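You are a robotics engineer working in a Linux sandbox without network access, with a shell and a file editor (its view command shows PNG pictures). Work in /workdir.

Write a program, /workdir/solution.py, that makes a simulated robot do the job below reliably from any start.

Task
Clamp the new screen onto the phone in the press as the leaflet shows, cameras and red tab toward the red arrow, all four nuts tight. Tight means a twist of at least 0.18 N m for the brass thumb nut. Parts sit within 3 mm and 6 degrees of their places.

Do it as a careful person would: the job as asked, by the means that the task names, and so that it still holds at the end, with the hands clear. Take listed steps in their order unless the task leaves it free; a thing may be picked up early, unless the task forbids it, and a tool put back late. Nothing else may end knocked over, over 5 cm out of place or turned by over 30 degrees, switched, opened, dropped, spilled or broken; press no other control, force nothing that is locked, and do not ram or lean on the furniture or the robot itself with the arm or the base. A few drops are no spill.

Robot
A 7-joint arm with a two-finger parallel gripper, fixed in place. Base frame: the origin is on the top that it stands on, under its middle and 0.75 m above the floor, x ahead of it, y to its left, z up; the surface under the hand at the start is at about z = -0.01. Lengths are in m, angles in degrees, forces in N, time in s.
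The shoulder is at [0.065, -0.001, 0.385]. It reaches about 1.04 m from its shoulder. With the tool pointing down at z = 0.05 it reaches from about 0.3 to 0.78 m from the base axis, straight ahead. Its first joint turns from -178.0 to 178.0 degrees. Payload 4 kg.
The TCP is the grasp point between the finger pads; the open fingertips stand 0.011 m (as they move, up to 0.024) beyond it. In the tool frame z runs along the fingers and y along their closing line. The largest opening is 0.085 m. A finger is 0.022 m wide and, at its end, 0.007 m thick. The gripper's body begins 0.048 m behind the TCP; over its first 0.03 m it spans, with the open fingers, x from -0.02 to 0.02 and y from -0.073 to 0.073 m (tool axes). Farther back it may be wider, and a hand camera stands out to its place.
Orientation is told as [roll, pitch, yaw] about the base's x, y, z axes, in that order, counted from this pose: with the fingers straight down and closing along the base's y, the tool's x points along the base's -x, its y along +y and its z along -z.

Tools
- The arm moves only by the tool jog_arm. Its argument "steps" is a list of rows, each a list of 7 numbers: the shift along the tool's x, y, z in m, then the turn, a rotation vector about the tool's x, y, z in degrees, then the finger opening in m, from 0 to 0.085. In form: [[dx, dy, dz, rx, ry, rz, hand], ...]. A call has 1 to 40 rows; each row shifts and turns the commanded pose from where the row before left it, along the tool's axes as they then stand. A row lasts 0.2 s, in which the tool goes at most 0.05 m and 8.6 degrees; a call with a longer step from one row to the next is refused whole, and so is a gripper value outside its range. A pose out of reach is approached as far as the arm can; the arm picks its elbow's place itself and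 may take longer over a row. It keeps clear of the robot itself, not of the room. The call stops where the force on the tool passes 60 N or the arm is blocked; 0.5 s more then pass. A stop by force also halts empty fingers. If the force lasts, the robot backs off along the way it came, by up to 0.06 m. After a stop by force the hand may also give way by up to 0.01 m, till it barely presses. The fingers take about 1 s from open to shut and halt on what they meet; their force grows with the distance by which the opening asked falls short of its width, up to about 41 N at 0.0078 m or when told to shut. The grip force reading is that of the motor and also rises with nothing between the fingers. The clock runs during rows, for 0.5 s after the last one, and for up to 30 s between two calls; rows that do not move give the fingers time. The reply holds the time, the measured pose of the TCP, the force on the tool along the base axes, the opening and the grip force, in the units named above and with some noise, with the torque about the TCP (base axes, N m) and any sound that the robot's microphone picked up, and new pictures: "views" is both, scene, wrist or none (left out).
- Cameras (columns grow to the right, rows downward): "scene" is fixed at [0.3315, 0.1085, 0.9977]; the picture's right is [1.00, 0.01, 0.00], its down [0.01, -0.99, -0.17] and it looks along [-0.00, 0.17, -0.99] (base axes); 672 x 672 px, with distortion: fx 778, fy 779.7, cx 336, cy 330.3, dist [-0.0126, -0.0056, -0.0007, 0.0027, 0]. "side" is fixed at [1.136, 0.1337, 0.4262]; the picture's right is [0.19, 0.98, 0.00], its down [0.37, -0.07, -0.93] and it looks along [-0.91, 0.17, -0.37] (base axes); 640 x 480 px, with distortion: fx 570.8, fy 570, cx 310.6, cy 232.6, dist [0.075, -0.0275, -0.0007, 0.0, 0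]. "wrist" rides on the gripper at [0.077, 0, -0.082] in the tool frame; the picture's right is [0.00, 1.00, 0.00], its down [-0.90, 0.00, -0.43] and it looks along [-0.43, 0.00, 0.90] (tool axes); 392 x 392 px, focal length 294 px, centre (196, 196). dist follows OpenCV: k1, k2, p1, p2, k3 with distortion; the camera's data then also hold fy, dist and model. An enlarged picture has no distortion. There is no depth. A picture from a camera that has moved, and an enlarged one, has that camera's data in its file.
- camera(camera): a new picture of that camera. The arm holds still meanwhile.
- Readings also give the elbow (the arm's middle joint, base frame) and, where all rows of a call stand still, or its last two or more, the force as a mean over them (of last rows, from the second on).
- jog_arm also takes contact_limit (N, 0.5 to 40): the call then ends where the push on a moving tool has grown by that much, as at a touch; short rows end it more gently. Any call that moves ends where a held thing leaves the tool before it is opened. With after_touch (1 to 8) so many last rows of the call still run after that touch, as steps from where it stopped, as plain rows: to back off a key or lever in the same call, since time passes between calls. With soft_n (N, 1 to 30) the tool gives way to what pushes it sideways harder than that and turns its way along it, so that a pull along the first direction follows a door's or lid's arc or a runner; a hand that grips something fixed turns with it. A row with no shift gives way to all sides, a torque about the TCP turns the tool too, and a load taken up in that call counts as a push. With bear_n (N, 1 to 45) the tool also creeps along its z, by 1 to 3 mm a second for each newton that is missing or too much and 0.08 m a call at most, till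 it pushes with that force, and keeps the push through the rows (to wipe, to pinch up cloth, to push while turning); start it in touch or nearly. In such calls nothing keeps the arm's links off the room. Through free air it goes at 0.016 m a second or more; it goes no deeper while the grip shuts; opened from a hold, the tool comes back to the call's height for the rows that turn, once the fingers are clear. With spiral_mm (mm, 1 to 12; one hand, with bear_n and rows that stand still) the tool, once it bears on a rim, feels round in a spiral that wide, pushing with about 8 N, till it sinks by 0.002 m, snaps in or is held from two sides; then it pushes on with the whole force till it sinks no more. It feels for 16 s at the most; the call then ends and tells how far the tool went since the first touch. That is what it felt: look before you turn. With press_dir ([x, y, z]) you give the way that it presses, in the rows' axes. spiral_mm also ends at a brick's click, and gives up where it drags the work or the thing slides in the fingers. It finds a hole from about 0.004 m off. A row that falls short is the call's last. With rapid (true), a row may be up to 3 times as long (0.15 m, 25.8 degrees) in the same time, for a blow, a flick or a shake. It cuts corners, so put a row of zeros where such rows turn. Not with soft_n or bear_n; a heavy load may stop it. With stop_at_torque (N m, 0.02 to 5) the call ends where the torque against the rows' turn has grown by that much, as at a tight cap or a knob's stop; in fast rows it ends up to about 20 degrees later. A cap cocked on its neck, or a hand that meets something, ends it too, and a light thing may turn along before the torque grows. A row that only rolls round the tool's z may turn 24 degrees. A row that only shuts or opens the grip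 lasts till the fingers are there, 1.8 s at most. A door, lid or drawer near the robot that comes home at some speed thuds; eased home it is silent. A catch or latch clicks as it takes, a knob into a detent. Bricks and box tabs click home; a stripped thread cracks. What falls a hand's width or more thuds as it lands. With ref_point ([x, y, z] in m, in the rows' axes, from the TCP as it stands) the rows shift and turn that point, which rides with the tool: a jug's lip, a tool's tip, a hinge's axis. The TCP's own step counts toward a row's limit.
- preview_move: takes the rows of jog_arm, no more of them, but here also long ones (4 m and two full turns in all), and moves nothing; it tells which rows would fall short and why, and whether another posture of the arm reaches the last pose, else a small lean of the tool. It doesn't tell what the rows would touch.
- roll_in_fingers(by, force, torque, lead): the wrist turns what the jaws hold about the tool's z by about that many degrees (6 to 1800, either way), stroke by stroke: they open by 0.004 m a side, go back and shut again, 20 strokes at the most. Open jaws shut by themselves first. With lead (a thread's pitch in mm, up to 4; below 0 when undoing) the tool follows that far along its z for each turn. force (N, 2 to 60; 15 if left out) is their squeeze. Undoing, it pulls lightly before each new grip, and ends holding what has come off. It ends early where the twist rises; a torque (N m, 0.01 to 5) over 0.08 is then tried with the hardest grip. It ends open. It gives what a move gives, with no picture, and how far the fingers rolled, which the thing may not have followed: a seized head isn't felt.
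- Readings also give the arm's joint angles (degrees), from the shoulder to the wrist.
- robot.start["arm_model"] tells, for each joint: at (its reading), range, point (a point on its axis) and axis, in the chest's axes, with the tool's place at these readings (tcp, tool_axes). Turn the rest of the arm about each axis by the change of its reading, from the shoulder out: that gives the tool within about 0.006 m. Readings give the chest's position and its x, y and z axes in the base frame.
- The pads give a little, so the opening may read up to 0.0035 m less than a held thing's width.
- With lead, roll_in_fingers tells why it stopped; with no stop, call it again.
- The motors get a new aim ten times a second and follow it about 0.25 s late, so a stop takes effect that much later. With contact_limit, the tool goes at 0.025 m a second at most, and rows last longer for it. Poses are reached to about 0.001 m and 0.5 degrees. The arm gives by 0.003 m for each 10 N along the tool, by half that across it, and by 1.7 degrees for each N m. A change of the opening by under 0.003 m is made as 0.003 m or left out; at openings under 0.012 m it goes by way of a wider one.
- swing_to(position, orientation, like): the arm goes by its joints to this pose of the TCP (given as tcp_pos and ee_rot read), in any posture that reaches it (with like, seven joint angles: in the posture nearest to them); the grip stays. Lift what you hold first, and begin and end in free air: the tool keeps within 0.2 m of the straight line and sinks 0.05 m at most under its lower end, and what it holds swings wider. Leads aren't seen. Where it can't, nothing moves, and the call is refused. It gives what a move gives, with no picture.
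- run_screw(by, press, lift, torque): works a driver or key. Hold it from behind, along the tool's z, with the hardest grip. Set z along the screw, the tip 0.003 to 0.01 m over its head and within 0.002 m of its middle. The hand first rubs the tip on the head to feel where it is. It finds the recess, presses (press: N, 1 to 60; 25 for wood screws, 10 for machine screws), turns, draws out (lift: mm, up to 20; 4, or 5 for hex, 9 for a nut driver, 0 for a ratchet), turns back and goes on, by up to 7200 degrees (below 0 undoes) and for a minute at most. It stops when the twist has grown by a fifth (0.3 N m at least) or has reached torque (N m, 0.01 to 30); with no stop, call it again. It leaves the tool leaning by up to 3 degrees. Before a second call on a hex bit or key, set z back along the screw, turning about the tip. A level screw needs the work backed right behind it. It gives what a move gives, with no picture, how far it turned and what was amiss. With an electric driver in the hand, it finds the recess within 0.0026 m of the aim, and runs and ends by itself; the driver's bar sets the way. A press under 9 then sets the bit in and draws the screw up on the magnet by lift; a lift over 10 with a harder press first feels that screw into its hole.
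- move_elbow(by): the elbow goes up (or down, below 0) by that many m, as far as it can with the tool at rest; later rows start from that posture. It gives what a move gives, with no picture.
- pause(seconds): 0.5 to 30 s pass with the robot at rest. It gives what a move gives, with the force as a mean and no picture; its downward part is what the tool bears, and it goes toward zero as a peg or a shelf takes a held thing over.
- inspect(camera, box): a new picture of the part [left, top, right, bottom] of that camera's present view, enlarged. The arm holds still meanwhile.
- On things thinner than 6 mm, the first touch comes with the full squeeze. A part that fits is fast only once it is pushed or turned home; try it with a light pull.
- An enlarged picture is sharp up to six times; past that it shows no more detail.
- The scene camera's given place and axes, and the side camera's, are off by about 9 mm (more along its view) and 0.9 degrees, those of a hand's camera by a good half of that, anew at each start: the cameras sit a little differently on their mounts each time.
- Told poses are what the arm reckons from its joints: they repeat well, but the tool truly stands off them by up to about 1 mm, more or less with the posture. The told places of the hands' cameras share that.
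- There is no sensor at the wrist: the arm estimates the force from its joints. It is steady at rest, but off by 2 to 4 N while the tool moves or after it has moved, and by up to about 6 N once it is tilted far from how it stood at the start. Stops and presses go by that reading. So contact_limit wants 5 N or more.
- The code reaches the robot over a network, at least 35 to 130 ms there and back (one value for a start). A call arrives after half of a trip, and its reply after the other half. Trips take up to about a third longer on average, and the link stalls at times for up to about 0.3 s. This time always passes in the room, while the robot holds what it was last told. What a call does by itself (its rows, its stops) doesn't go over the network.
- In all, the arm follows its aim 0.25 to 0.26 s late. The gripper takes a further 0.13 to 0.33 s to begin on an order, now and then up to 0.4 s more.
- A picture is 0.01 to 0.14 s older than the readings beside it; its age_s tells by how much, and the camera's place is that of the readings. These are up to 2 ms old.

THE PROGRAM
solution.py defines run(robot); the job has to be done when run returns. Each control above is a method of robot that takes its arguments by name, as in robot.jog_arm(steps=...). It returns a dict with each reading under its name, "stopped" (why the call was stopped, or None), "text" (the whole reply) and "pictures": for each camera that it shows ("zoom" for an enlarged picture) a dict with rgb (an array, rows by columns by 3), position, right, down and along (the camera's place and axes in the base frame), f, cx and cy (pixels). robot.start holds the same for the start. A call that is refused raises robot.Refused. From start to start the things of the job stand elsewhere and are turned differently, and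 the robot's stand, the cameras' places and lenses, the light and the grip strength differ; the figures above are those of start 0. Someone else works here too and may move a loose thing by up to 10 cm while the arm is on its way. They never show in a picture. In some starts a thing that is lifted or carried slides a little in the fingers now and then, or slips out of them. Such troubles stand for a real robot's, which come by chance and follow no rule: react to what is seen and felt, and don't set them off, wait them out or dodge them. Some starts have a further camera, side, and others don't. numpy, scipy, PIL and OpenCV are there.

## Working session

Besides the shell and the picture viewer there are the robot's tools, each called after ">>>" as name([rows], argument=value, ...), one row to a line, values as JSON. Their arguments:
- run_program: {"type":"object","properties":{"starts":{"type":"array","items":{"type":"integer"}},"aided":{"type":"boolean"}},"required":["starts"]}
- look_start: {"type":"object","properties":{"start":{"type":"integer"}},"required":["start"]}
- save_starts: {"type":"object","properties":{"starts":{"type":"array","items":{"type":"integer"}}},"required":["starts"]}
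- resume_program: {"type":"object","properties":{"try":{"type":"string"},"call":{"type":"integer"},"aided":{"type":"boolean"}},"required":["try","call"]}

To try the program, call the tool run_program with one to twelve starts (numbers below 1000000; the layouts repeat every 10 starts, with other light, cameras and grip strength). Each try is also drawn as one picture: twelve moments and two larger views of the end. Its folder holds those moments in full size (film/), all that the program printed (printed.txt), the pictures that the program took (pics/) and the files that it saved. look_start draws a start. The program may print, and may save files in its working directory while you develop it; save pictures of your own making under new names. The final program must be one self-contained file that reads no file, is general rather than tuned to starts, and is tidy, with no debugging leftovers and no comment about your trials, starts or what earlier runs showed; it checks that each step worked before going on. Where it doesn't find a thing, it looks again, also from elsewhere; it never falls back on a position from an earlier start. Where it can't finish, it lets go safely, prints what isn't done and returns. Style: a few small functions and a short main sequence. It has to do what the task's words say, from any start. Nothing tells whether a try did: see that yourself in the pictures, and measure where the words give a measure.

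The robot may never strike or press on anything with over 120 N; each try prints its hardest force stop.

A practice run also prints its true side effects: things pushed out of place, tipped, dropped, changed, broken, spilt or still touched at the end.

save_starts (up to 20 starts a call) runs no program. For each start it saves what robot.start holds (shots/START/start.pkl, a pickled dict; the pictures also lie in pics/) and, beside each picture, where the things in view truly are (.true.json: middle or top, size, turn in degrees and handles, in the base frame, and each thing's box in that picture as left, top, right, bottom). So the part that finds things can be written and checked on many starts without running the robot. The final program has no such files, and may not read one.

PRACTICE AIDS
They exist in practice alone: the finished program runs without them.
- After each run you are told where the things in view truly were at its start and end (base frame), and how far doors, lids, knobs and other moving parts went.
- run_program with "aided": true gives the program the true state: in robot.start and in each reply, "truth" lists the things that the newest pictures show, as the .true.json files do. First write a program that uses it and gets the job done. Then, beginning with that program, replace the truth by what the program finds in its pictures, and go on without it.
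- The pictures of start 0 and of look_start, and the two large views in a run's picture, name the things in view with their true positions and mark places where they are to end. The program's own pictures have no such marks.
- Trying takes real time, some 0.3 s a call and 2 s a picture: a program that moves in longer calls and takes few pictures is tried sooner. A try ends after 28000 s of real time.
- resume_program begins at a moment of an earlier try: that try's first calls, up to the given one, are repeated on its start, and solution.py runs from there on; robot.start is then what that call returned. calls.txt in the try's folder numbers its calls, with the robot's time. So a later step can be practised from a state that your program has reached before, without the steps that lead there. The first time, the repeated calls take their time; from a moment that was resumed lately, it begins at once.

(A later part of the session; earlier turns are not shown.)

View /workdir/v/leaf_check.png

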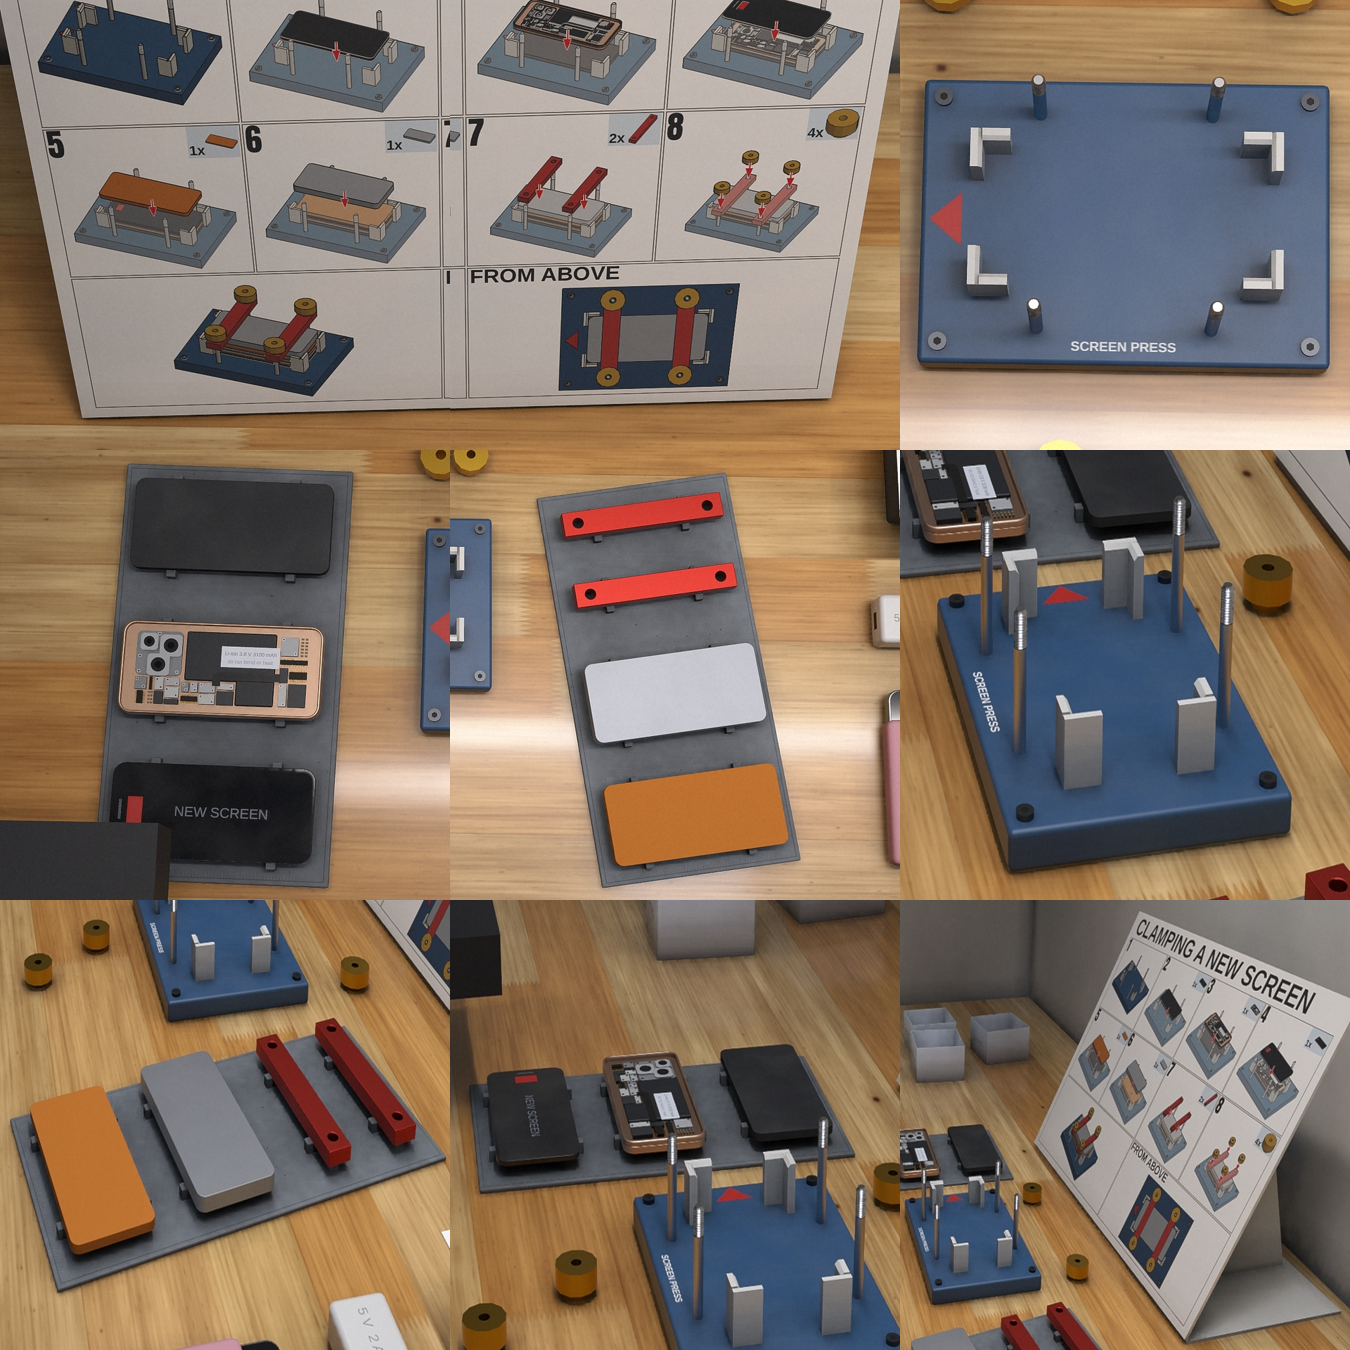

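>>> run_program(starts=[200,201,202,203,204,205,206,207,208,209,210,211])

```text
start 200: the program ran to its end; ended at 1425 s after 445 calls; force stops 0; side effects: none; picture: runs/084_start200/film.png
truly, at the start (base frame, m): black rubber cushion middle [0.134, 0.414, 0.003], turned -1.0 degrees; screenless phone middle [0.132, 0.322, 0.004], turned -1.0 degrees; new screen middle [0.13, 0.234, 0.002], turned -1.0 degrees; orange silicone pad middle [0.58, 0.198, 0.003], turned 9.0 degrees; pressure plate middle [0.566, 0.285, 0.005], turned 9.0 degrees; red clamp bar middle [0.553, 0.364, 0.005], turned 9.0 degrees; red clamp bar middle [0.545, 0.418, 0.005], turned 9.0 degrees; brass thumb nut middle [0.263, 0.461, -0.002], turned 42.0 degrees; brass thumb nut middle [0.419, 0.463, -0.002], turned -123.0 degrees; brass thumb nut middle [0.359, 0.181, -0.002], turned -174.0 degrees; brass thumb nut middle [0.318, 0.24, -0.002], turned -26.0 degrees; grey press parts mat middle [0.563, 0.301, -0.005], turned 9.0 degrees; sleeved phone middle [0.748, 0.228, -0.001], turned 90.0 degrees
truly, at the end (base frame, m): black rubber cushion middle [0.345, 0.35, 0.008], turned 0.0 degrees; screenless phone middle [0.345, 0.35, 0.014], turned 0.0 degrees; new screen middle [0.345, 0.35, 0.018], turned 0.0 degrees; orange silicone pad middle [0.345, 0.35, 0.023], turned 0.0 degrees; pressure plate middle [0.345, 0.35, 0.031], turned 0.0 degrees; red clamp bar middle [0.383, 0.351, 0.041], turned 90.0 degrees; red clamp bar middle [0.308, 0.351, 0.041], turned 90.0 degrees; brass thumb nut middle [0.383, 0.302, 0.054], turned -139.0 degrees; brass thumb nut middle [0.307, 0.302, 0.054], turned 132.0 degrees; brass thumb nut middle [0.307,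 0.398, 0.054], turned 136.0 degrees; brass thumb nut middle [0.383, 0.398, 0.054], turned -93.0 degrees; screen press leaflet middle [0.327, 0.619, 0.123], turned 2.0 degrees; grey press parts mat middle [0.563, 0.301, -0.005], turned 9.0 degrees; grey phone mat middle [0.132, 0.324, -0.005], turned -1.0 degrees; return label middle [0.75, 0.434, 0.043], turned 0.0 degrees; wall charger middle [0.747, 0.342, 0.001], turned 0.0 degrees
truly, parts that move: teal mailer left inner wall turns from 90 (shut) to 0 (open) degrees: 0 at the start, 0 to 0 on the way, 0 at the end
The screen is clamped and all four nuts are tight.

start 201: the program ran to its end; ended at 1412 s after 391 calls; force stops 0; side effects: none; picture: runs/084_start201/film.png
truly, at the start (base frame, m): black rubber cushion middle [0.317, -0.09, 0.013], turned -39.0 degrees; screenless phone middle [0.259, -0.161, 0.014], turned -39.0 degrees; new screen middle [0.203, -0.229, 0.012], turned -39.0 degrees; orange silicone pad middle [0.48, -0.536, 0.013], turned -40.0 degrees; pressure plate middle [0.537, -0.469, 0.015], turned -40.0 degrees; red clamp bar middle [0.588, -0.408, 0.015], turned -40.0 degrees; red clamp bar middle [0.623, -0.366, 0.015], turned -40.0 degrees; brass thumb nut middle [0.33, -0.383, 0.008], turned 164.0 degrees; brass thumb nut middle [0.262, -0.35, 0.008], turned 159.0 degrees; brass thumb nut middle [0.462, -0.157, 0.008], turned 95.0 degrees; brass thumb nut middle [0.544, -0.242, 0.008], turned 113.0 degrees; screen press leaflet middle [0.607, -0.099, 0.133], turned -41.0 degrees; grey phone mat middle [0.26, -0.16, 0.005], turned -39.0 degrees
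truly, at the end (base frame, m): black rubber cushion middle [0.42, -0.279, 0.018], turned -45.0 degrees; screenless phone middle [0.421, -0.279, 0.024], turned -45.0 degrees; new screen middle [0.421, -0.279, 0.028], turned -45.0 degrees; orange silicone pad middle [0.421, -0.28, 0.033], turned -45.0 degrees; pressure plate middle [0.421, -0.28, 0.041], turned -45.0 degrees; red clamp bar middle [0.447, -0.307, 0.051], turned 45.0 degrees; red clamp bar middle [0.394, -0.253, 0.051], turned 45.0 degrees; brass thumb nut middle [0.36, -0.286, 0.064], turned -31.0 degrees; brass thumb nut middle [0.414, -0.34, 0.064], turned -34.0 degrees; brass thumb nut middle [0.428, -0.219, 0.064], turned -38.0 degrees; brass thumb nut middle [0.481, -0.272, 0.064], turned 15.0 degrees; screen press leaflet middle [0.607, -0.099, 0.133], turned -41.0 degrees; grey press parts mat middle [0.547, -0.457, 0.005], turned -40.0 degrees; grey phone mat middle [0.26, -0.16, 0.005], turned -39.0 degrees; return label middle [0.766, -0.506, 0.053], turned -45.0 degrees; wall charger middle [0.699, -0.569, 0.011], turned -45.0 degrees
truly, parts that move: teal mailer left inner wall turns from 90 (shut) to 0 (open) degrees: 0 at the start, 0 to 0 on the way, 0 at the end
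The screen is clamped and all four nuts are tight.

start 202: the program ran to its end; ended at 1430 s after 400 calls; force stops 0; side effects: none; picture: runs/084_start202/film.png
truly, at the start (base frame, m): black rubber cushion middle [0.158, 0.39, 0.003], turned 1.0 degrees; screenless phone middle [0.159, 0.298, 0.004], turned 1.0 degrees; new screen middle [0.161, 0.21, 0.002], turned 1.0 degrees; orange silicone pad middle [0.582, 0.208, 0.003], turned 9.0 degrees; pressure plate middle [0.568, 0.295, 0.005], turned 9.0 degrees; red clamp bar middle [0.556, 0.374, 0.005], turned 9.0 degrees; red clamp bar middle [0.548, 0.427, 0.005], turned 9.0 degrees; brass thumb nut middle [0.172, 0.506, -0.002], turned 42.0 degrees; brass thumb nut middle [0.304, 0.225, -0.002], turned -69.0 degrees; brass thumb nut middle [0.436, 0.253, -0.002], turned 76.0 degrees; brass thumb nut middle [0.356, 0.205, -0.002], turned -60.0 degrees; sleeved phone middle [0.748, 0.228, -0.001], turned 90.0 degrees; grey press parts mat middle [0.566, 0.311, -0.005], turned 9.0 degrees
truly, at the end (base frame, m): black rubber cushion middle [0.345, 0.35, 0.008], turned 0.0 degrees; screenless phone middle [0.345, 0.351, 0.014], turned 0.0 degrees; new screen middle [0.345, 0.35, 0.018], turned 0.0 degrees; orange silicone pad middle [0.345, 0.35, 0.023], turned 0.0 degrees; pressure plate middle [0.345, 0.35, 0.031], turned 0.0 degrees; red clamp bar middle [0.383, 0.35, 0.041], turned 89.0 degrees; red clamp bar middle [0.308, 0.351, 0.041], turned 90.0 degrees; brass thumb nut middle [0.383, 0.302, 0.054], turned -170.0 degrees; brass thumb nut middle [0.307, 0.398, 0.054], turned -76.0 degrees; brass thumb nut middle [0.383, 0.398, 0.054], turned 79.0 degrees;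 brass thumb nut middle [0.307, 0.302, 0.054], turned 97.0 degrees; screen press leaflet middle [0.433, 0.589, 0.123], turned 0.0 degrees; grey phone mat middle [0.159, 0.3, -0.005], turned 1.0 degrees; grey press parts mat middle [0.566, 0.311, -0.005], turned 9.0 degrees; return label middle [0.75, 0.434, 0.043], turned 0.0 degrees; wall charger middle [0.747, 0.342, 0.001], turned 0.0 degrees
truly, parts that move: teal mailer left inner wall turns from 90 (shut) to 0 (open) degrees: 0 at the start, 0 to 0 on the way, 0 at the end
The screen is clamped and all four nuts are tight.

start 203: the program ran to its end; ended at 1376 s after 408 calls; force stops 0; side effects: none; picture: runs/084_start203/film.png
truly, at the start (base frame, m): black rubber cushion middle [0.301, -0.111, 0.013], turned -40.0 degrees; screenless phone middle [0.242, -0.181, 0.014], turned -40.0 degrees; new screen middle [0.185, -0.248, 0.012], turned -40.0 degrees; orange silicone pad middle [0.473, -0.494, 0.013], turned -48.0 degrees; pressure plate middle [0.538, -0.434, 0.015], turned -48.0 degrees; red clamp bar middle [0.597, -0.38, 0.015], turned -48.0 degrees; red clamp bar middle [0.637, -0.344, 0.015], turned -48.0 degrees; brass thumb nut middle [0.286, -0.311, 0.008], turned 119.0 degrees; brass thumb nut middle [0.534, -0.219, 0.008], turned -75.0 degrees; brass thumb nut middle [0.354, -0.374, 0.008], turned 108.0 degrees; brass thumb nut middle [0.267, -0.382, 0.008], turned -99.0 degrees; grey phone mat middle [0.243, -0.179, 0.005], turned -40.0 degrees; grey press parts mat middle [0.549, -0.424, 0.005], turned -48.0 degrees
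truly, at the end (base frame, m): black rubber cushion middle [0.421, -0.279, 0.018], turned -45.0 degrees; screenless phone middle [0.421, -0.279, 0.024], turned -45.0 degrees; new screen middle [0.421, -0.28, 0.028], turned -45.0 degrees; orange silicone pad middle [0.421, -0.279, 0.033], turned -45.0 degrees; pressure plate middle [0.421, -0.279, 0.041], turned -45.0 degrees; red clamp bar middle [0.448, -0.306, 0.051], turned 45.0 degrees; red clamp bar middle [0.394, -0.252, 0.051], turned 46.0 degrees; brass thumb nut middle [0.36, -0.286, 0.064], turned -77.0 degrees; brass thumb nut middle [0.481, -0.272, 0.064], turned -164.0 degrees; brass thumb nut middle [0.428, -0.219, 0.064], turned -26.0 degrees; brass thumb nut middle [0.414, -0.34, 0.064], turned 81.0 degrees; grey press parts mat middle [0.549, -0.424, 0.005], turned -48.0 degrees; screen press leaflet middle [0.578, -0.066, 0.133], turned -43.0 degrees; grey phone mat middle [0.243, -0.179, 0.005], turned -40.0 degrees; return label middle [0.766, -0.506, 0.053], turned -45.0 degrees; wall charger middle [0.699, -0.569, 0.011], turned -45.0 degrees
The screen is clamped and all four nuts are tight.

start 204: the program ran to its end; ended at 1397 s after 421 calls; force stops 0; side effects: none; picture: runs/084_start204/film.png
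truly, at the start (base frame, m): black rubber cushion middle [0.158, 0.389, 0.003], turned 2.0 degrees; screenless phone middle [0.161, 0.297, 0.004], turned 2.0 degrees; new screen middle [0.165, 0.209, 0.002], turned 2.0 degrees; orange silicone pad middle [0.536, 0.217, 0.003], turned -17.0 degrees; pressure plate middle [0.562, 0.301, 0.005], turned -17.0 degrees; red clamp bar middle [0.585, 0.378, 0.005], turned -17.0 degrees; red clamp bar middle [0.6, 0.429, 0.005], turned -17.0 degrees; brass thumb nut middle [0.391, 0.193, -0.002], turned 78.0 degrees; brass thumb nut middle [0.382, 0.474, -0.002], turned -124.0 degrees; brass thumb nut middle [0.222, 0.475, -0.002], turned -60.0 degrees; brass thumb nut middle [0.285, 0.174, -0.002], turned -36.0 degrees; grey phone mat middle [0.161, 0.299, -0.005], turned 2.0 degrees; screen press leaflet middle [0.386, 0.62, 0.123], turned -2.0 degrees
truly, at the end (base frame, m): black rubber cushion middle [0.345, 0.35, 0.008], turned 0.0 degrees; screenless phone middle [0.345, 0.35, 0.014], turned 0.0 degrees; new screen middle [0.345, 0.35, 0.018], turned 0.0 degrees; orange silicone pad middle [0.345, 0.35, 0.023], turned 0.0 degrees; pressure plate middle [0.345, 0.35, 0.031], turned 0.0 degrees; red clamp bar middle [0.383, 0.351, 0.041], turned 89.0 degrees; red clamp bar middle [0.307, 0.35, 0.041], turned 90.0 degrees; brass thumb nut middle [0.383, 0.302, 0.054], turned -81.0 degrees; brass thumb nut middle [0.383, 0.398, 0.054], turned -123.0 degrees; brass thumb nut middle [0.307, 0.398, 0.054], turned -121.0 degrees; brass thumb nut middle [0.307, 0.302, 0.054], turned 139.0 degrees; screen press leaflet middle [0.386, 0.62, 0.123], turned -2.0 degrees; grey phone mat middle [0.161, 0.299, -0.005],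 turned 2.0 degrees; grey press parts mat middle [0.566, 0.316, -0.005], turned -17.0 degrees; return label middle [0.75, 0.434, 0.043], turned 0.0 degrees; wall charger middle [0.747, 0.342, 0.001], turned 0.0 degrees
The screen is clamped and all four nuts are tight.

start 205: the program ran to its end; ended at 1357 s after 397 calls; force stops 0; side effects: none; picture: runs/084_start205/film.png
truly, at the start (base frame, m): black rubber cushion middle [0.307, -0.118, 0.013], turned -43.0 degrees; screenless phone middle [0.244, -0.185, 0.014], turned -43.0 degrees; new screen middle [0.183, -0.249, 0.012], turned -43.0 degrees; orange silicone pad middle [0.479, -0.504, 0.013], turned -38.0 degrees; pressure plate middle [0.532, -0.434, 0.015], turned -38.0 degrees; red clamp bar middle [0.581, -0.371, 0.015], turned -38.0 degrees; red clamp bar middle [0.614, -0.328, 0.015], turned -38.0 degrees; brass thumb nut middle [0.414, -0.107, 0.008], turned -4.0 degrees; brass thumb nut middle [0.313, -0.364, 0.008], turned -16.0 degrees; brass thumb nut middle [0.364, -0.423, 0.008], turned -12.0 degrees; brass thumb nut middle [0.234, -0.363, 0.008], turned 137.0 degrees; yellow scrap dish middle [-0.125, -0.45, 0.018], turned 45.0 degrees; grey phone mat middle [0.245, -0.183, 0.005], turned -43.0 degrees
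truly, at the end (base frame, m): black rubber cushion middle [0.421, -0.279, 0.018], turned -45.0 degrees; screenless phone middle [0.421, -0.279, 0.024], turned -45.0 degrees; new screen middle [0.421, -0.279, 0.028], turned -45.0 degrees; orange silicone pad middle [0.42, -0.28, 0.033], turned -45.0 degrees; pressure plate middle [0.421, -0.28, 0.041], turned -45.0 degrees; red clamp bar middle [0.448, -0.307, 0.051], turned 45.0 degrees; red clamp bar middle [0.393, -0.253, 0.051], turned 45.0 degrees; brass thumb nut middle [0.414, -0.34, 0.064], turned 168.0 degrees; brass thumb nut middle [0.428, -0.219, 0.064], turned -169.0 degrees; brass thumb nut middle [0.481, -0.272, 0.064], turned -126.0 degrees; brass thumb nut middle [0.36, -0.286, 0.064], turned -56.0 degrees; grey press parts mat middle [0.542, -0.422, 0.005], turned -38.0 degrees; screen press leaflet middle [0.623, -0.11, 0.133], turned -45.0 degrees; grey phone mat middle [0.245, -0.183, 0.005], turned -43.0 degrees; return label middle [0.766, -0.506, 0.053], turned -45.0 degrees; wall charger middle [0.699, -0.569, 0.011], turned -45.0 degrees
The screen is clamped and all four nuts are tight.

start 206: the program ran to its end; ended at 1417 s after 417 calls; force stops 0; side effects: none; picture: runs/084_start206/film.png
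truly, at the start (base frame, m): black rubber cushion middle [0.12, 0.431, 0.003], turned 9.0 degrees; screenless phone middle [0.134, 0.34, 0.004], turned 9.0 degrees; new screen middle [0.147, 0.253, 0.002], turned 9.0 degrees; orange silicone pad middle [0.566, 0.229, 0.003], turned 8.0 degrees; pressure plate middle [0.554, 0.316, 0.005], turned 8.0 degrees; red clamp bar middle [0.543, 0.396, 0.005], turned 8.0 degrees; red clamp bar middle [0.536, 0.449, 0.005], turned 8.0 degrees; brass thumb nut middle [0.301, 0.151, -0.002], turned 125.0 degrees; brass thumb nut middle [0.411, 0.457, -0.002], turned -74.0 degrees; brass thumb nut middle [0.326, 0.222, -0.002], turned -63.0 degrees; brass thumb nut middle [0.419, 0.199, -0.002], turned 46.0 degrees; screen press leaflet middle [0.332, 0.615, 0.123], turned -2.0 degrees; grey phone mat middle [0.134, 0.342, -0.005], turned 9.0 degrees; grey press parts mat middle [0.552, 0.332, -0.005], turned 8.0 degrees
truly, at the end (base frame, m): black rubber cushion middle [0.345, 0.35, 0.008], turned 0.0 degrees; screenless phone middle [0.345, 0.35, 0.014], turned 0.0 degrees; new screen middle [0.345, 0.35, 0.018], turned 0.0 degrees; orange silicone pad middle [0.345, 0.35, 0.023], turned 0.0 degrees; pressure plate middle [0.345, 0.35, 0.031], turned 0.0 degrees; red clamp bar middle [0.383, 0.351, 0.041], turned 90.0 degrees; red clamp bar middle [0.307, 0.351, 0.041], turned 90.0 degrees; brass thumb nut middle [0.383, 0.302, 0.054], turned -81.0 degrees; brass thumb nut middle [0.383, 0.398, 0.054], turned -87.0 degrees; brass thumb nut middle [0.307, 0.398, 0.054], turned -114.0 degrees; brass thumb nut middle [0.307, 0.302, 0.054], turned -143.0 degrees; screen press leaflet middle [0.332, 0.615, 0.123], turned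 -2.0 degrees; grey press parts mat middle [0.552, 0.332, -0.005], turned 8.0 degrees; grey phone mat middle [0.134, 0.342, -0.005], turned 9.0 degrees; return label middle [0.75, 0.434, 0.043], turned 0.0 degrees; wall charger middle [0.747, 0.342, 0.001], turned 0.0 degrees
The screen is clamped and all four nuts are tight.

start 207: the program ran to its end; ended at 1428 s after 442 calls; force stops 0; side effects: none; picture: runs/084_start207/film.png
truly, at the start (base frame, m): black rubber cushion middle [0.151, 0.435, 0.003], turned -19.0 degrees; screenless phone middle [0.122, 0.348, 0.004], turned -19.0 degrees; new screen middle [0.094, 0.264, 0.002], turned -19.0 degrees; orange silicone pad middle [0.533, 0.204, 0.003], turned -5.0 degrees; pressure plate middle [0.541, 0.292, 0.005], turned -5.0 degrees; red clamp bar middle [0.548, 0.372, 0.005], turned -5.0 degrees; red clamp bar middle [0.553, 0.425, 0.005], turned -5.0 degrees; brass thumb nut middle [0.406, 0.22, -0.002], turned -87.0 degrees; brass thumb nut middle [0.288, 0.234, -0.002], turned 153.0 degrees; brass thumb nut middle [0.412, 0.151, -0.002], turned -64.0 degrees; brass thumb nut middle [0.349, 0.148, -0.002], turned 5.0 degrees; grey phone mat middle [0.122, 0.35, -0.005], turned -19.0 degrees; screen press leaflet middle [0.347, 0.619, 0.123], turned -1.0 degrees; screen box middle [-0.18, 0.425, 0.015], turned -4.0 degrees
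truly, at the end (base frame, m): black rubber cushion middle [0.344, 0.35, 0.008], turned 0.0 degrees; screenless phone middle [0.345, 0.35, 0.014], turned 0.0 degrees; new screen middle [0.345, 0.35, 0.018], turned 0.0 degrees; orange silicone pad middle [0.345, 0.35, 0.023], turned 0.0 degrees; pressure plate middle [0.345, 0.35, 0.031], turned 0.0 degrees; red clamp bar middle [0.383, 0.35, 0.041], turned 90.0 degrees; red clamp bar middle [0.306, 0.351, 0.041], turned 90.0 degrees; brass thumb nut middle [0.383, 0.398, 0.054], turned 169.0 degrees; brass thumb nut middle [0.307, 0.398, 0.054], turned 105.0 degrees; brass thumb nut middle [0.383, 0.302, 0.054], turned 90.0 degrees; brass thumb nut middle [0.307, 0.302, 0.054], turned 173.0 degrees; grey press parts mat middle [0.542, 0.308, -0.005], turned -5.0 degrees; screen press leaflet middle [0.347, 0.619, 0.123], turned -1.0 degrees; grey phone mat middle [0.122, 0.348, -0.005], turned -18.0 degrees; return label middle [0.75, 0.434, 0.043], turned 0.0 degrees; wall charger middle [0.747, 0.342, 0.001], turned 0.0 degrees
truly, parts that move: teal mailer left inner wall turns from 90 (shut) to 0 (open) degrees: 0 at the start, 0 to 0 on the way, 0 at the end
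The screen is clamped and all four nuts are tight.

start 208: the program ran to its end; ended at 1472 s after 470 calls; force stops 0; side effects: none; picture: runs/084_start208/film.png
truly, at the start (base frame, m): black rubber cushion middle [0.277, -0.107, 0.013], turned -48.0 degrees; screenless phone middle [0.209, -0.169, 0.014], turned -48.0 degrees; new screen middle [0.144, -0.228, 0.012], turned -48.0 degrees; orange silicone pad middle [0.465, -0.519, 0.013], turned -41.0 degrees; pressure plate middle [0.523, -0.453, 0.015], turned -41.0 degrees; red clamp bar middle [0.576, -0.393, 0.015], turned -41.0 degrees; red clamp bar middle [0.611, -0.352, 0.015], turned -41.0 degrees; brass thumb nut middle [0.281, -0.308, 0.008], turned -128.0 degrees; brass thumb nut middle [0.423, -0.121, 0.008], turned 112.0 degrees; brass thumb nut middle [0.485, -0.202, 0.008], turned 64.0 degrees; brass thumb nut middle [0.34, -0.383, 0.008], turned -3.0 degrees; grey phone mat middle [0.211, -0.167, 0.005], turned -48.0 degrees; grey press parts mat middle [0.533, -0.441, 0.005], turned -41.0 degrees
truly, at the end (base frame, m): black rubber cushion middle [0.421, -0.279, 0.018], turned -45.0 degrees; screenless phone middle [0.421, -0.279, 0.024], turned -45.0 degrees; new screen middle [0.42, -0.28, 0.028], turned -45.0 degrees; orange silicone pad middle [0.421, -0.279, 0.033], turned -45.0 degrees; pressure plate middle [0.421, -0.279, 0.041], turned -45.0 degrees; red clamp bar middle [0.448, -0.307, 0.051], turned -135.0 degrees; red clamp bar middle [0.394, -0.252, 0.051], turned 46.0 degrees; brass thumb nut middle [0.428, -0.219, 0.064], turned 96.0 degrees; brass thumb nut middle [0.414, -0.34, 0.064], turned -67.0 degrees; brass thumb nut middle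 [0.482, -0.272, 0.064], turned -48.0 degrees; brass thumb nut middle [0.36, -0.286, 0.064], turned 162.0 degrees; grey press parts mat middle [0.533, -0.441, 0.005], turned -41.0 degrees; screen press leaflet middle [0.578, -0.062, 0.133], turned -46.0 degrees; grey phone mat middle [0.211, -0.167, 0.005], turned -48.0 degrees; return label middle [0.767, -0.506, 0.053], turned -45.0 degrees; wall charger middle [0.699, -0.569, 0.011], turned -45.0 degrees
truly, parts that move: curing button slides from 0 (shut) to 2 (open) mm: -0 at the start, -0 to -0 on the way, -0 at the end
The screen is clamped and all four nuts are tight.

start 209: the program ran to its end; ended at 1401 s after 405 calls; force stops 0; side effects: none; picture: runs/084_start209/film.png
truly, at the start (base frame, m): black rubber cushion middle [0.319, -0.068, 0.013], turned -32.0 degrees; screenless phone middle [0.27, -0.146, 0.014], turned -32.0 degrees; new screen middle [0.224, -0.221, 0.012], turned -32.0 degrees; orange silicone pad middle [0.439, -0.5, 0.013], turned -60.0 degrees; pressure plate middle [0.515, -0.457, 0.015], turned -60.0 degrees; red clamp bar middle [0.584, -0.417, 0.015], turned -60.0 degrees; red clamp bar middle [0.631, -0.39, 0.015], turned -60.0 degrees; brass thumb nut middle [0.473, -0.183, 0.008], turned 97.0 degrees; brass thumb nut middle [0.305, -0.314, 0.008], turned 154.0 degrees; brass thumb nut middle [0.354, -0.34, 0.008], turned 27.0 degrees; brass thumb nut middle [0.33, -0.411, 0.008], turned -62.0 degrees; screen press leaflet middle [0.642, -0.131, 0.133], turned -47.0 degrees; grey phone mat middle [0.271, -0.144, 0.005], turned -32.0 degrees
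truly, at the end (base frame, m): black rubber cushion middle [0.421, -0.279, 0.018], turned -45.0 degrees; screenless phone middle [0.421, -0.279, 0.024], turned -45.0 degrees; new screen middle [0.421, -0.279, 0.028], turned -45.0 degrees; orange silicone pad middle [0.421, -0.279, 0.033], turned -45.0 degrees; pressure plate middle [0.421, -0.279, 0.041], turned -45.0 degrees; red clamp bar middle [0.448, -0.307, 0.051], turned -135.0 degrees; red clamp bar middle [0.394, -0.253, 0.051], turned 45.0 degrees; brass thumb nut middle [0.428, -0.218, 0.064], turned -91.0 degrees; brass thumb nut middle [0.36, -0.286, 0.064], turned -54.0 degrees; brass thumb nut middle [0.482, -0.272, 0.064], turned -169.0 degrees; brass thumb nut middle [0.414, -0.34, 0.064], turned 119.0 degrees; screen press leaflet middle [0.642, -0.131, 0.133], turned -47.0 degrees; grey press parts mat middle [0.529, -0.449, 0.005], turned -60.0 degrees; grey phone mat middle [0.271, -0.144, 0.005], turned -32.0 degrees; return label middle [0.767, -0.506, 0.053], turned -45.0 degrees; wall charger middle [0.699, -0.569, 0.011], turned -45.0 degrees
The screen is clamped and all four nuts are tight.

start 210: the program ran to its end; ended at 1425 s after 424 calls; force stops 0; side effects: none; picture: runs/084_start210/film.png
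truly, at the start (base frame, m): black rubber cushion middle [0.134, 0.414, 0.003], turned -1.0 degrees; screenless phone middle [0.132, 0.322, 0.004], turned -1.0 degrees; new screen middle [0.13, 0.234, 0.002], turned -1.0 degrees; orange silicone pad middle [0.58, 0.198, 0.003], turned 9.0 degrees; pressure plate middle [0.566, 0.285, 0.005], turned 9.0 degrees; red clamp bar middle [0.553, 0.364, 0.005], turned 9.0 degrees; red clamp bar middle [0.545, 0.418, 0.005], turned 9.0 degrees; brass thumb nut middle [0.263, 0.461, -0.002], turned 42.0 degrees; brass thumb nut middle [0.419, 0.463, -0.002], turned -123.0 degrees; brass thumb nut middle [0.359, 0.181, -0.002], turned -174.0 degrees; brass thumb nut middle [0.318, 0.24, -0.002], turned -26.0 degrees; grey press parts mat middle [0.563, 0.301, -0.005], turned 9.0 degrees
truly, at the end (base frame, m): black rubber cushion middle [0.345, 0.35, 0.008], turned 0.0 degrees; screenless phone middle [0.345, 0.35, 0.014], turned 0.0 degrees; new screen middle [0.345, 0.35, 0.018], turned 0.0 degrees; orange silicone pad middle [0.345, 0.35, 0.023], turned 0.0 degrees; pressure plate middle [0.345, 0.35, 0.031], turned 0.0 degrees; red clamp bar middle [0.383, 0.351, 0.041], turned 90.0 degrees; red clamp bar middle [0.307, 0.35, 0.041], turned 90.0 degrees; brass thumb nut middle [0.383, 0.302, 0.054], turned -116.0 degrees; brass thumb nut middle [0.383, 0.398, 0.054], turned -136.0 degrees; brass thumb nut middle [0.307, 0.302, 0.054], turned -6.0 degrees; brass thumb nut middle [0.307, 0.398, 0.054], turned -180.0 degrees; screen press leaflet middle [0.327, 0.619, 0.123], turned 2.0 degrees; grey press parts mat middle [0.563, 0.301, -0.005], turned 9.0 degrees; grey phone mat middle [0.132, 0.324, -0.005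], turned -1.0 degrees; return label middle [0.75, 0.434, 0.043], turned 0.0 degrees; wall charger middle [0.747, 0.342, 0.001], turned 0.0 degrees
truly, parts that move: teal mailer left inner wall turns from 90 (shut) to 0 (open) degrees: 0 at the start, 0 to 0 on the way, 0 at the end
The screen is clamped and all four nuts are tight.

start 211: the simulator could not run this start; take another
```

```bash
cd /workdir && ls runs | grep 084; cmp solution.py runs/084_start200/solution.py && echo same; head -5 runs/084_start208/calls.txt | cut -c1-250; grep -n roll_in runs/084_start208/calls.txt | cut -c1-260 | tail -22; awk '{print $3,$4}' runs/084_start208/calls.txt | sort | uniq -c | sort -rn | head -8
```

```text
084_start200
084_start201
084_start202
084_start203
084_start204
084_start205
084_start206
084_start207
084_start208
084_start209
084_start210
same
1 4.3 s jog_arm
2 5.1 s jog_arm
3 6.9 s jog_arm
4 7.0 s camera
5 10.6 s jog_arm
288:288 510.6 s roll_in_fingers
328:328 618.5 s roll_in_fingers
330:330 679.3 s roll_in_fingers
332:332 704.8 s roll_in_fingers
360:360 801.5 s roll_in_fingers
362:362 862.0 s roll_in_fingers
364:364 908.4 s roll_in_fingers
398:398 1010.7 s roll_in_fingers
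400:400 1072.6 s roll_in_fingers
402:402 1119.7 s roll_in_fingers
408:408 1180.5 s roll_in_fingers
413:413 1235.7 s roll_in_fingers
418:418 1277.6 s roll_in_fingers
423:423 1302.9 s roll_in_fingers
429:429 1326.4 s roll_in_fingers
434:434 1345.5 s roll_in_fingers
439:439 1365.8 s roll_in_fingers
444:444 1385.3 s roll_in_fingers
449:449 1405.9 s roll_in_fingers
454:454 1425.2 s roll_in_fingers
459:459 1446.7 s roll_in_fingers
464:464 1468.6 s roll_in_fingers
    290 s jog_arm
     89 s inspect
     34 s preview_move
     24 s roll_in_fingers
     21 s camera
     12 s move_elbow
```

View /workdir/runs/084_start208/film.png

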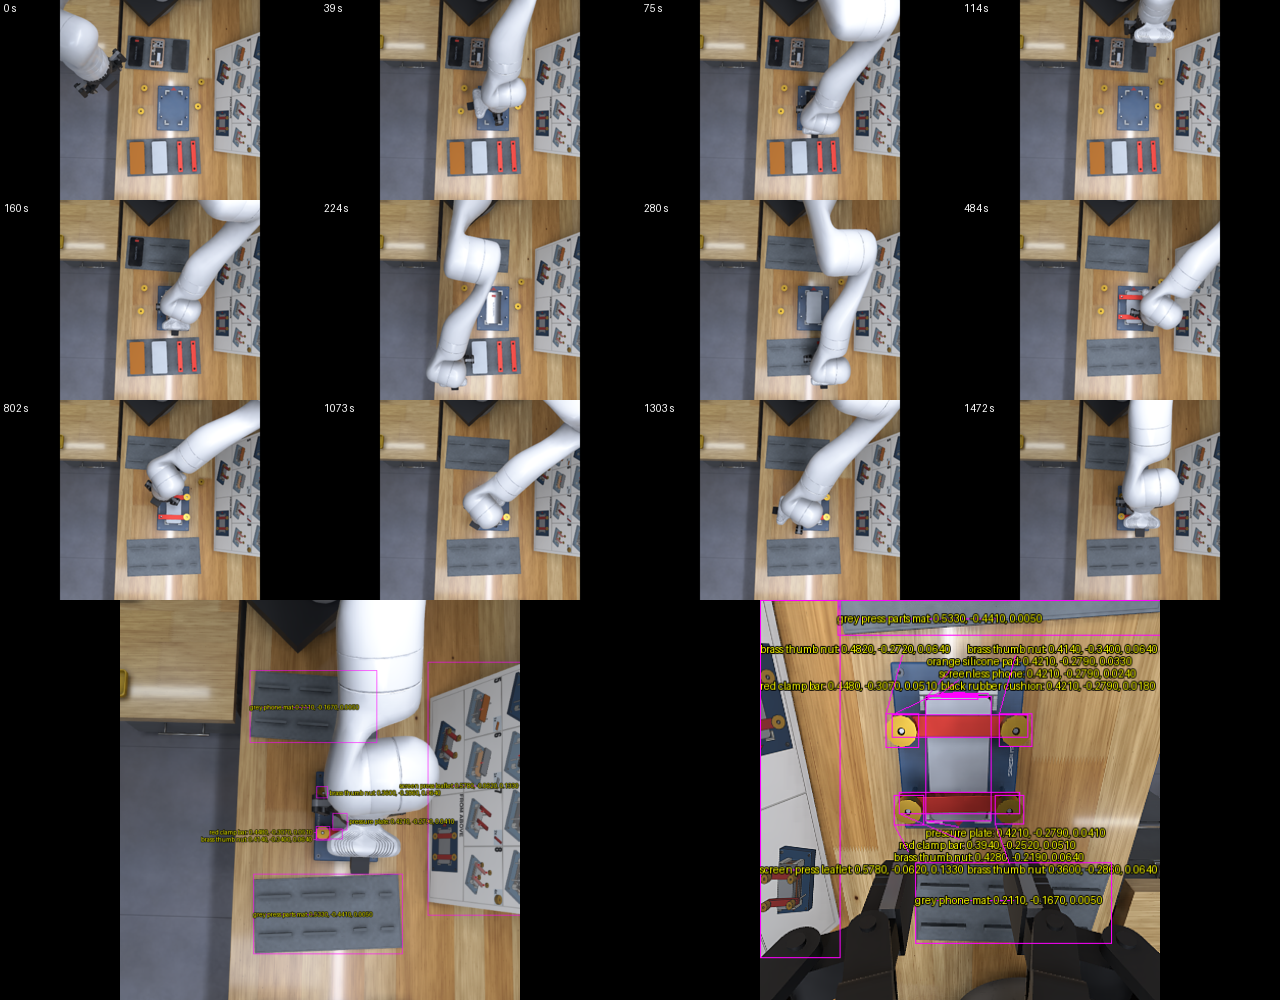

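```bash
cd /workdir && cat > sheet.py <<'EOF'
import sys, glob, os
from PIL import Image, ImageDraw
def sheet(d, out, lo=0, hi=10**6, size=118, cols=13):
    times = {int(l.split()[0]): l.split()[1] for l in open(d + '/calls.txt')}
    fs = [f for f in sorted(glob.glob(d + '/pics/*_zoom.png') + glob.glob(d + '/pics/*_wrist.png')) if lo <= int(os.path.basename(f)[:3]) <= hi]
    W = Image.new('RGB', (size * cols, size * ((len(fs) + cols - 1) // cols)))
    for i, f in enumerate(fs):
        m = Image.open(f).convert('RGB').resize((size, size), Image.LANCZOS)
        n = int(os.path.basename(f)[:3])
        dr = ImageDraw.Draw(m); dr.rectangle([0, 0, 70, 10], fill='black'); dr.text((1, 0), f'{n} {times.get(n, "")}', fill='white')
        W.paste(m, (i % cols * size, i // cols * size))
    W.save(out)
if __name__ == '__main__':
    a = sys.argv
    sheet(a[1], a[2], *map(int, a[3:]))
EOF
for s in 200 201 202 203 204 205 206 207 208 209 210; do d=runs/084_start$s; echo $s inspect=$(grep -c inspect $d/calls.txt) camera=$(grep -c camera $d/calls.txt) roll=$(grep -c roll_in $d/calls.txt) pics=$(ls $d/pics/*.png | wc -l); python3 sheet.py $d v/s$s.png; done
```

```text
200 inspect=76 camera=20 roll=24 pics=99
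201 inspect=67 camera=16 roll=24 pics=86
202 inspect=69 camera=18 roll=24 pics=90
203 inspect=74 camera=16 roll=24 pics=93
204 inspect=75 camera=18 roll=24 pics=96
205 inspect=67 camera=17 roll=24 pics=87
206 inspect=80 camera=16 roll=24 pics=99
207 inspect=73 camera=17 roll=24 pics=93
208 inspect=89 camera=21 roll=24 pics=113
209 inspect=73 camera=17 roll=24 pics=93
210 inspect=71 camera=20 roll=24 pics=94
```

View /workdir/v/s208.png

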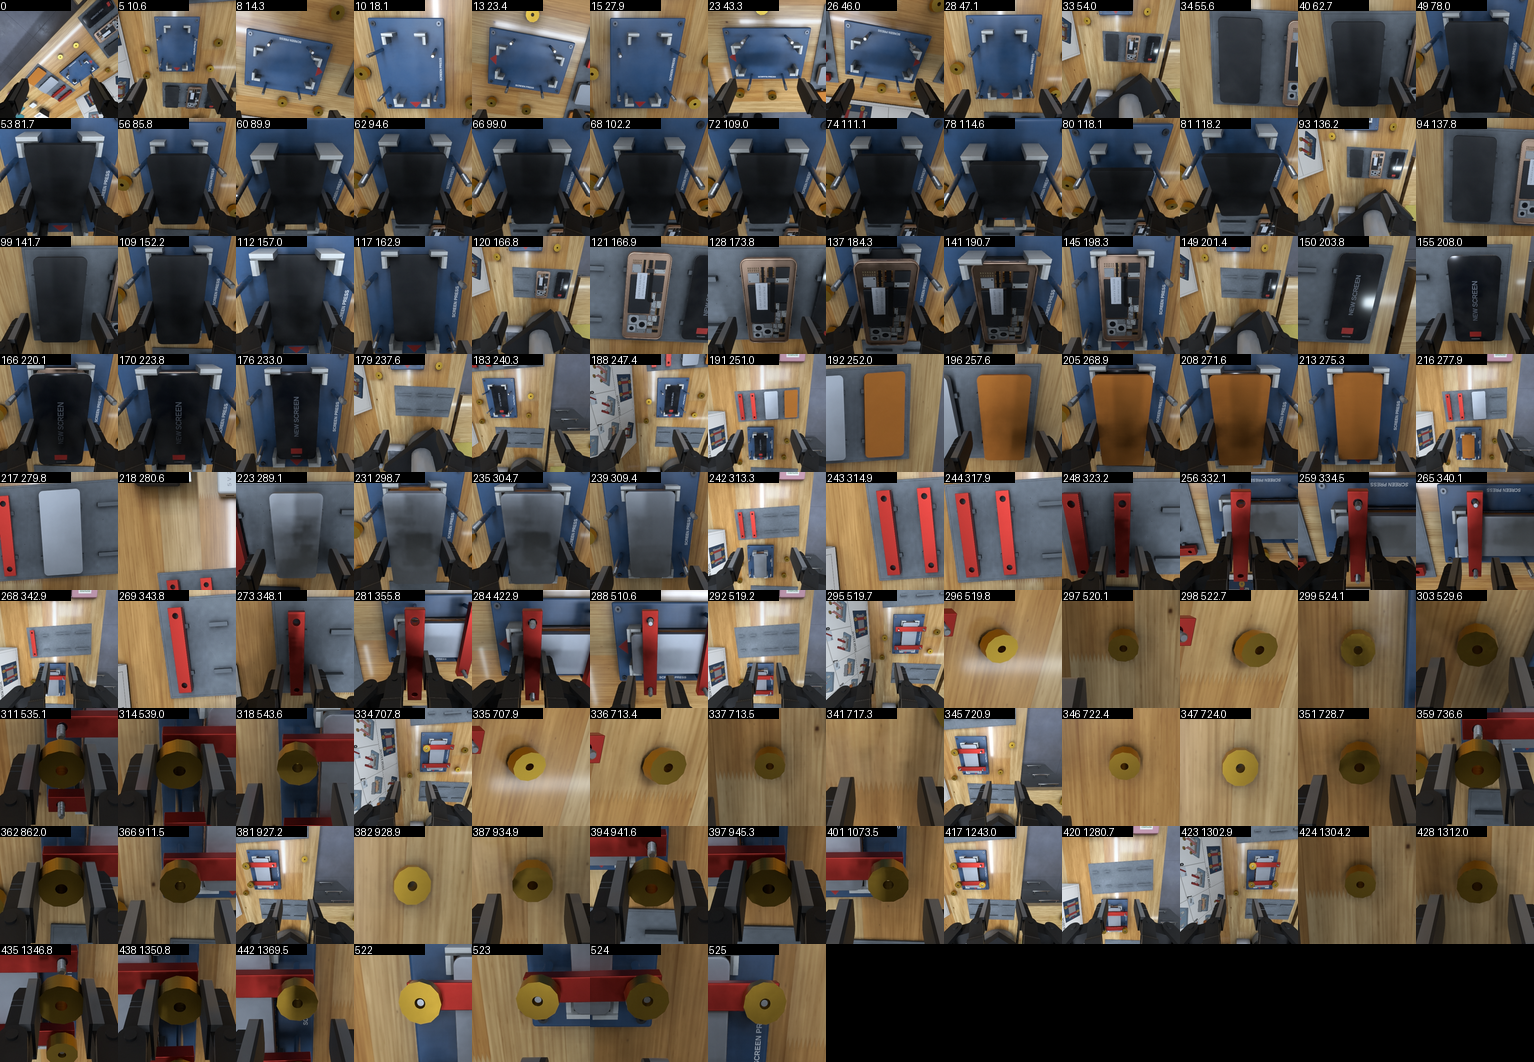

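```bash
cd /workdir && python3 sheet.py runs/084_start208 v/a.png 40 112 300 5; sed -n 36,85p runs/084_start208/calls.txt | tr '\n' ';'; cat runs/084_start208/pics/053_zoom.json; cat lib.py | head -40; cat debug.py
```

```text
36 58.4 s jog_arm;37 59.6 s jog_arm;38 61.0 s jog_arm;39 62.6 s jog_arm;40 62.7 s inspect;41 64.8 s jog_arm;42 67.7 s jog_arm;43 67.8 s inspect;44 70.1 s jog_arm;45 70.2 s inspect;46 72.7 s jog_arm;47 75.5 s jog_arm;48 75.6 s inspect;49 78.0 s jog_arm;50 78.1 s inspect;51 80.1 s jog_arm;52 81.6 s jog_arm;53 81.7 s inspect;54 83.7 s jog_arm;55 83.8 s inspect;56 85.8 s jog_arm;57 87.5 s jog_arm;58 87.6 s inspect;59 89.8 s jog_arm;60 89.9 s inspect;61 92.1 s jog_arm;62 94.6 s jog_arm;63 94.7 s inspect;64 97.3 s jog_arm;65 97.4 s inspect;66 99.0 s inspect;67 100.8 s preview_move;68 102.2 s jog_arm;69 104.5 s jog_arm;70 106.1 s jog_arm;71 107.8 s jog_arm;72 109.0 s jog_arm;73 110.9 s jog_arm;74 111.1 s preview_move;75 113.1 s jog_arm;76 113.2 s camera;77 114.5 s inspect;78 114.6 s preview_move;79 116.7 s jog_arm;80 118.1 s jog_arm;81 118.2 s inspect;82 119.2 s jog_arm;83 120.9 s jog_arm;84 121.7 s jog_arm;85 123.4 s jog_arm;{"position": [0.4754, -0.3342, 0.1216], "right": [-0.7118, -0.7023, 0.001], "down": [-0.6354, 0.6446, 0.4252], "along": [-0.2992, 0.3021, -0.9051], "f": 361.8, "cx": 199.1, "cy": 150.4, "age_s": 0.029}import glob
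exec(''.join(open(f).read() for f in sorted(glob.glob('/workdir/src/[a-g]_*.py'))))
np.set_printoptions(suppress=True,precision=3,linewidth=170)


# ================= DEV LOGGING =================
def _install():
    import pickle, functools
    np.set_printoptions(suppress=True, precision=1, linewidth=200)
    G = globals(); LOG = open('log.txt', 'w'); S = dict(arm=None, n=0, data=[]); G['_S'] = S
    def log(*a):
        t = S['arm'].reading['clock'] if S['arm'] else 0
        print(f'{t:6.1f}', *a, file=LOG, flush=True)
    G['_log'] = log
    def P(p): return f"({p[0,3]*1e3:.1f},{p[1,3]*1e3:.1f},{p[2,3]*1e3:.1f} y{yaw_of(p):.2f} t{tilt_of(p):.2f})" if p is not None else None
    def D(p): a, b = offset_of(p); return f"{a*1e3} {b}"
    def wrapf(owner, name, after):
        f = getattr(owner, name) if owner else G[name]
        @functools.wraps(f)
        def g(*a, **k):
            try: r = f(*a, **k)
            except Trouble as e:
                log('!!', name, e); raise
            after(r, *a, **k); return r
        if owner: setattr(owner, name, g)
        else: G[name] = g
    wrapf(Arm, '__init__', lambda r, s, robot: S.update(arm=s))
    def mv(r, s, goal, step, rest=0, **o):
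        log('   mv', 'L' if o else ' ', P(goal), r, D(inv(goal) @ s.pose), np.int32(s.reading['joint angles']), np.array(s.reading['wrist_force']), s.reading['width'], s.reading['stopped'] or '')
    wrapf(Arm, 'attempt', mv)
    wrapf(Arm, 'grip', lambda r, s, o: log('   grip', o, s.reading['width'], s.reading['gripper_force']))
    wrapf(Arm, 'reaches', lambda r, s, *g: r or log('   no reach', P(g[-1]), round(s.wrist_angle(g[-1]))))
    def bf(r, view, guesses, edges, give):
        pose = guesses[0]
        S['n'] += 1
        if r[1] > 0.7 or len(guesses) > 1: log('  fit', S['n'], P(r[0]), 'd', D(inv(pose) @ r[0]), f'share {r[1]:.2f}')
        if r[1] > 0.7 or len(guesses) > 1: S['data'].append(dict(n=S['n'], rgb=np.uint8(view.rgb.clip(0, 255)), pose=view.pose, told=view.told, lens=view.lens, guess=pose, fit=r[0], edges=edges, give=give, tool=S['arm'].pose))
    wrapf(None, 'best_fit', bf)
    wrapf(None, 'solve_mount', lambda r, s, p: log('MOUNT', D(r[0]), P(r[1]), [offset_of(inv(r[1]) @ t @ r[0] @ q)[0] * 1e3 for t, q in s]))
    wrapf(None, 'measure_press', lambda r, a, p: log('PRESS', P(r), D(a.mount)))
    wrapf(None, 'search', lambda r, b, k, fallen: log('FOUND', k.name, *map(P, r)))
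    wrapf(None, 'pick_up', lambda r, b, k, *a: log('PICKED', k.name, P(b.arm.pose @ r), 'hold', D(r @ DOWNWARD)))
    wrapf(None, 'insert', lambda r, b, k, h, p: log('INSERTED', k.name))
    wrapf(None, 'measure_hold', lambda r, a, k, h, **o: log('  HOLD', D(r @ DOWNWARD), 'at', P(a.pose @ r)))
    wrapf(None, 'lay_flat', lambda r, b, p: log('!! LAID FLAT', P(p)))
    wrapf(None, 'tip_nut', lambda r, b, p: log('!! TIPPED', P(p)))
    wrapf(None, 'tipping_poses', lambda r, b, p: log('  tipping at', *map(P, r)))
    wrapf(None, 'brass_spots', lambda r, v, c, rad: log('  brass', *map(P, r)))
    wrapf(None, 'match_tumbled_nut', lambda r, v, g: log('  match', P(g), P(r)))
    wrapf(None, 'shows_boss', lambda r, v, g, s: r and log('  upturned', P(g)))
    wrapf(None, 'red_strips', lambda r, v, c, rad: log('  strips', *map(P, r)))
    wrapf(None, 'make_room', lambda r, b, *a: log('!! ROOM'))
    wrapf(None, 'go_aside', lambda r, *a, **k: log('!! ASIDE'))
    wrapf(Arm, 'straighten', lambda r, s: abs(s.reading['joint angles'][4]) > 90 and log('!! FLIPPED', s.reading['joint angles']))
    wrapf(None, 'carry_in', lambda r, *a: None)
    wrapf(None, 'is_seated', lambda r, k, q, p: log('INPLACE' if r else '!! NOT IN PLACE', k.name, q is not None and D(inv(p) @ q)))
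    wrapf(None, 'turn_nut', lambda r, b, n, by, squeeze: log('TURNED', D(inv(b.press) @ n)[:20], round(by), r))
    tk = Arm.take
    def take(s, r):
        tk(s, r)
        if 'fingers rolled' in r: log('  roll', P(s.pose), r['fingers rolled'], r.get('strokes'), r['width'], r['stopped'])
    Arm.take = take
    real = G['run']
    def run(robot):
        try: real(robot)
        finally:
            log('END'); pickle.dump(S['data'], open('fits.pkl', 'wb'))
    G['run'] = run
_install()
```

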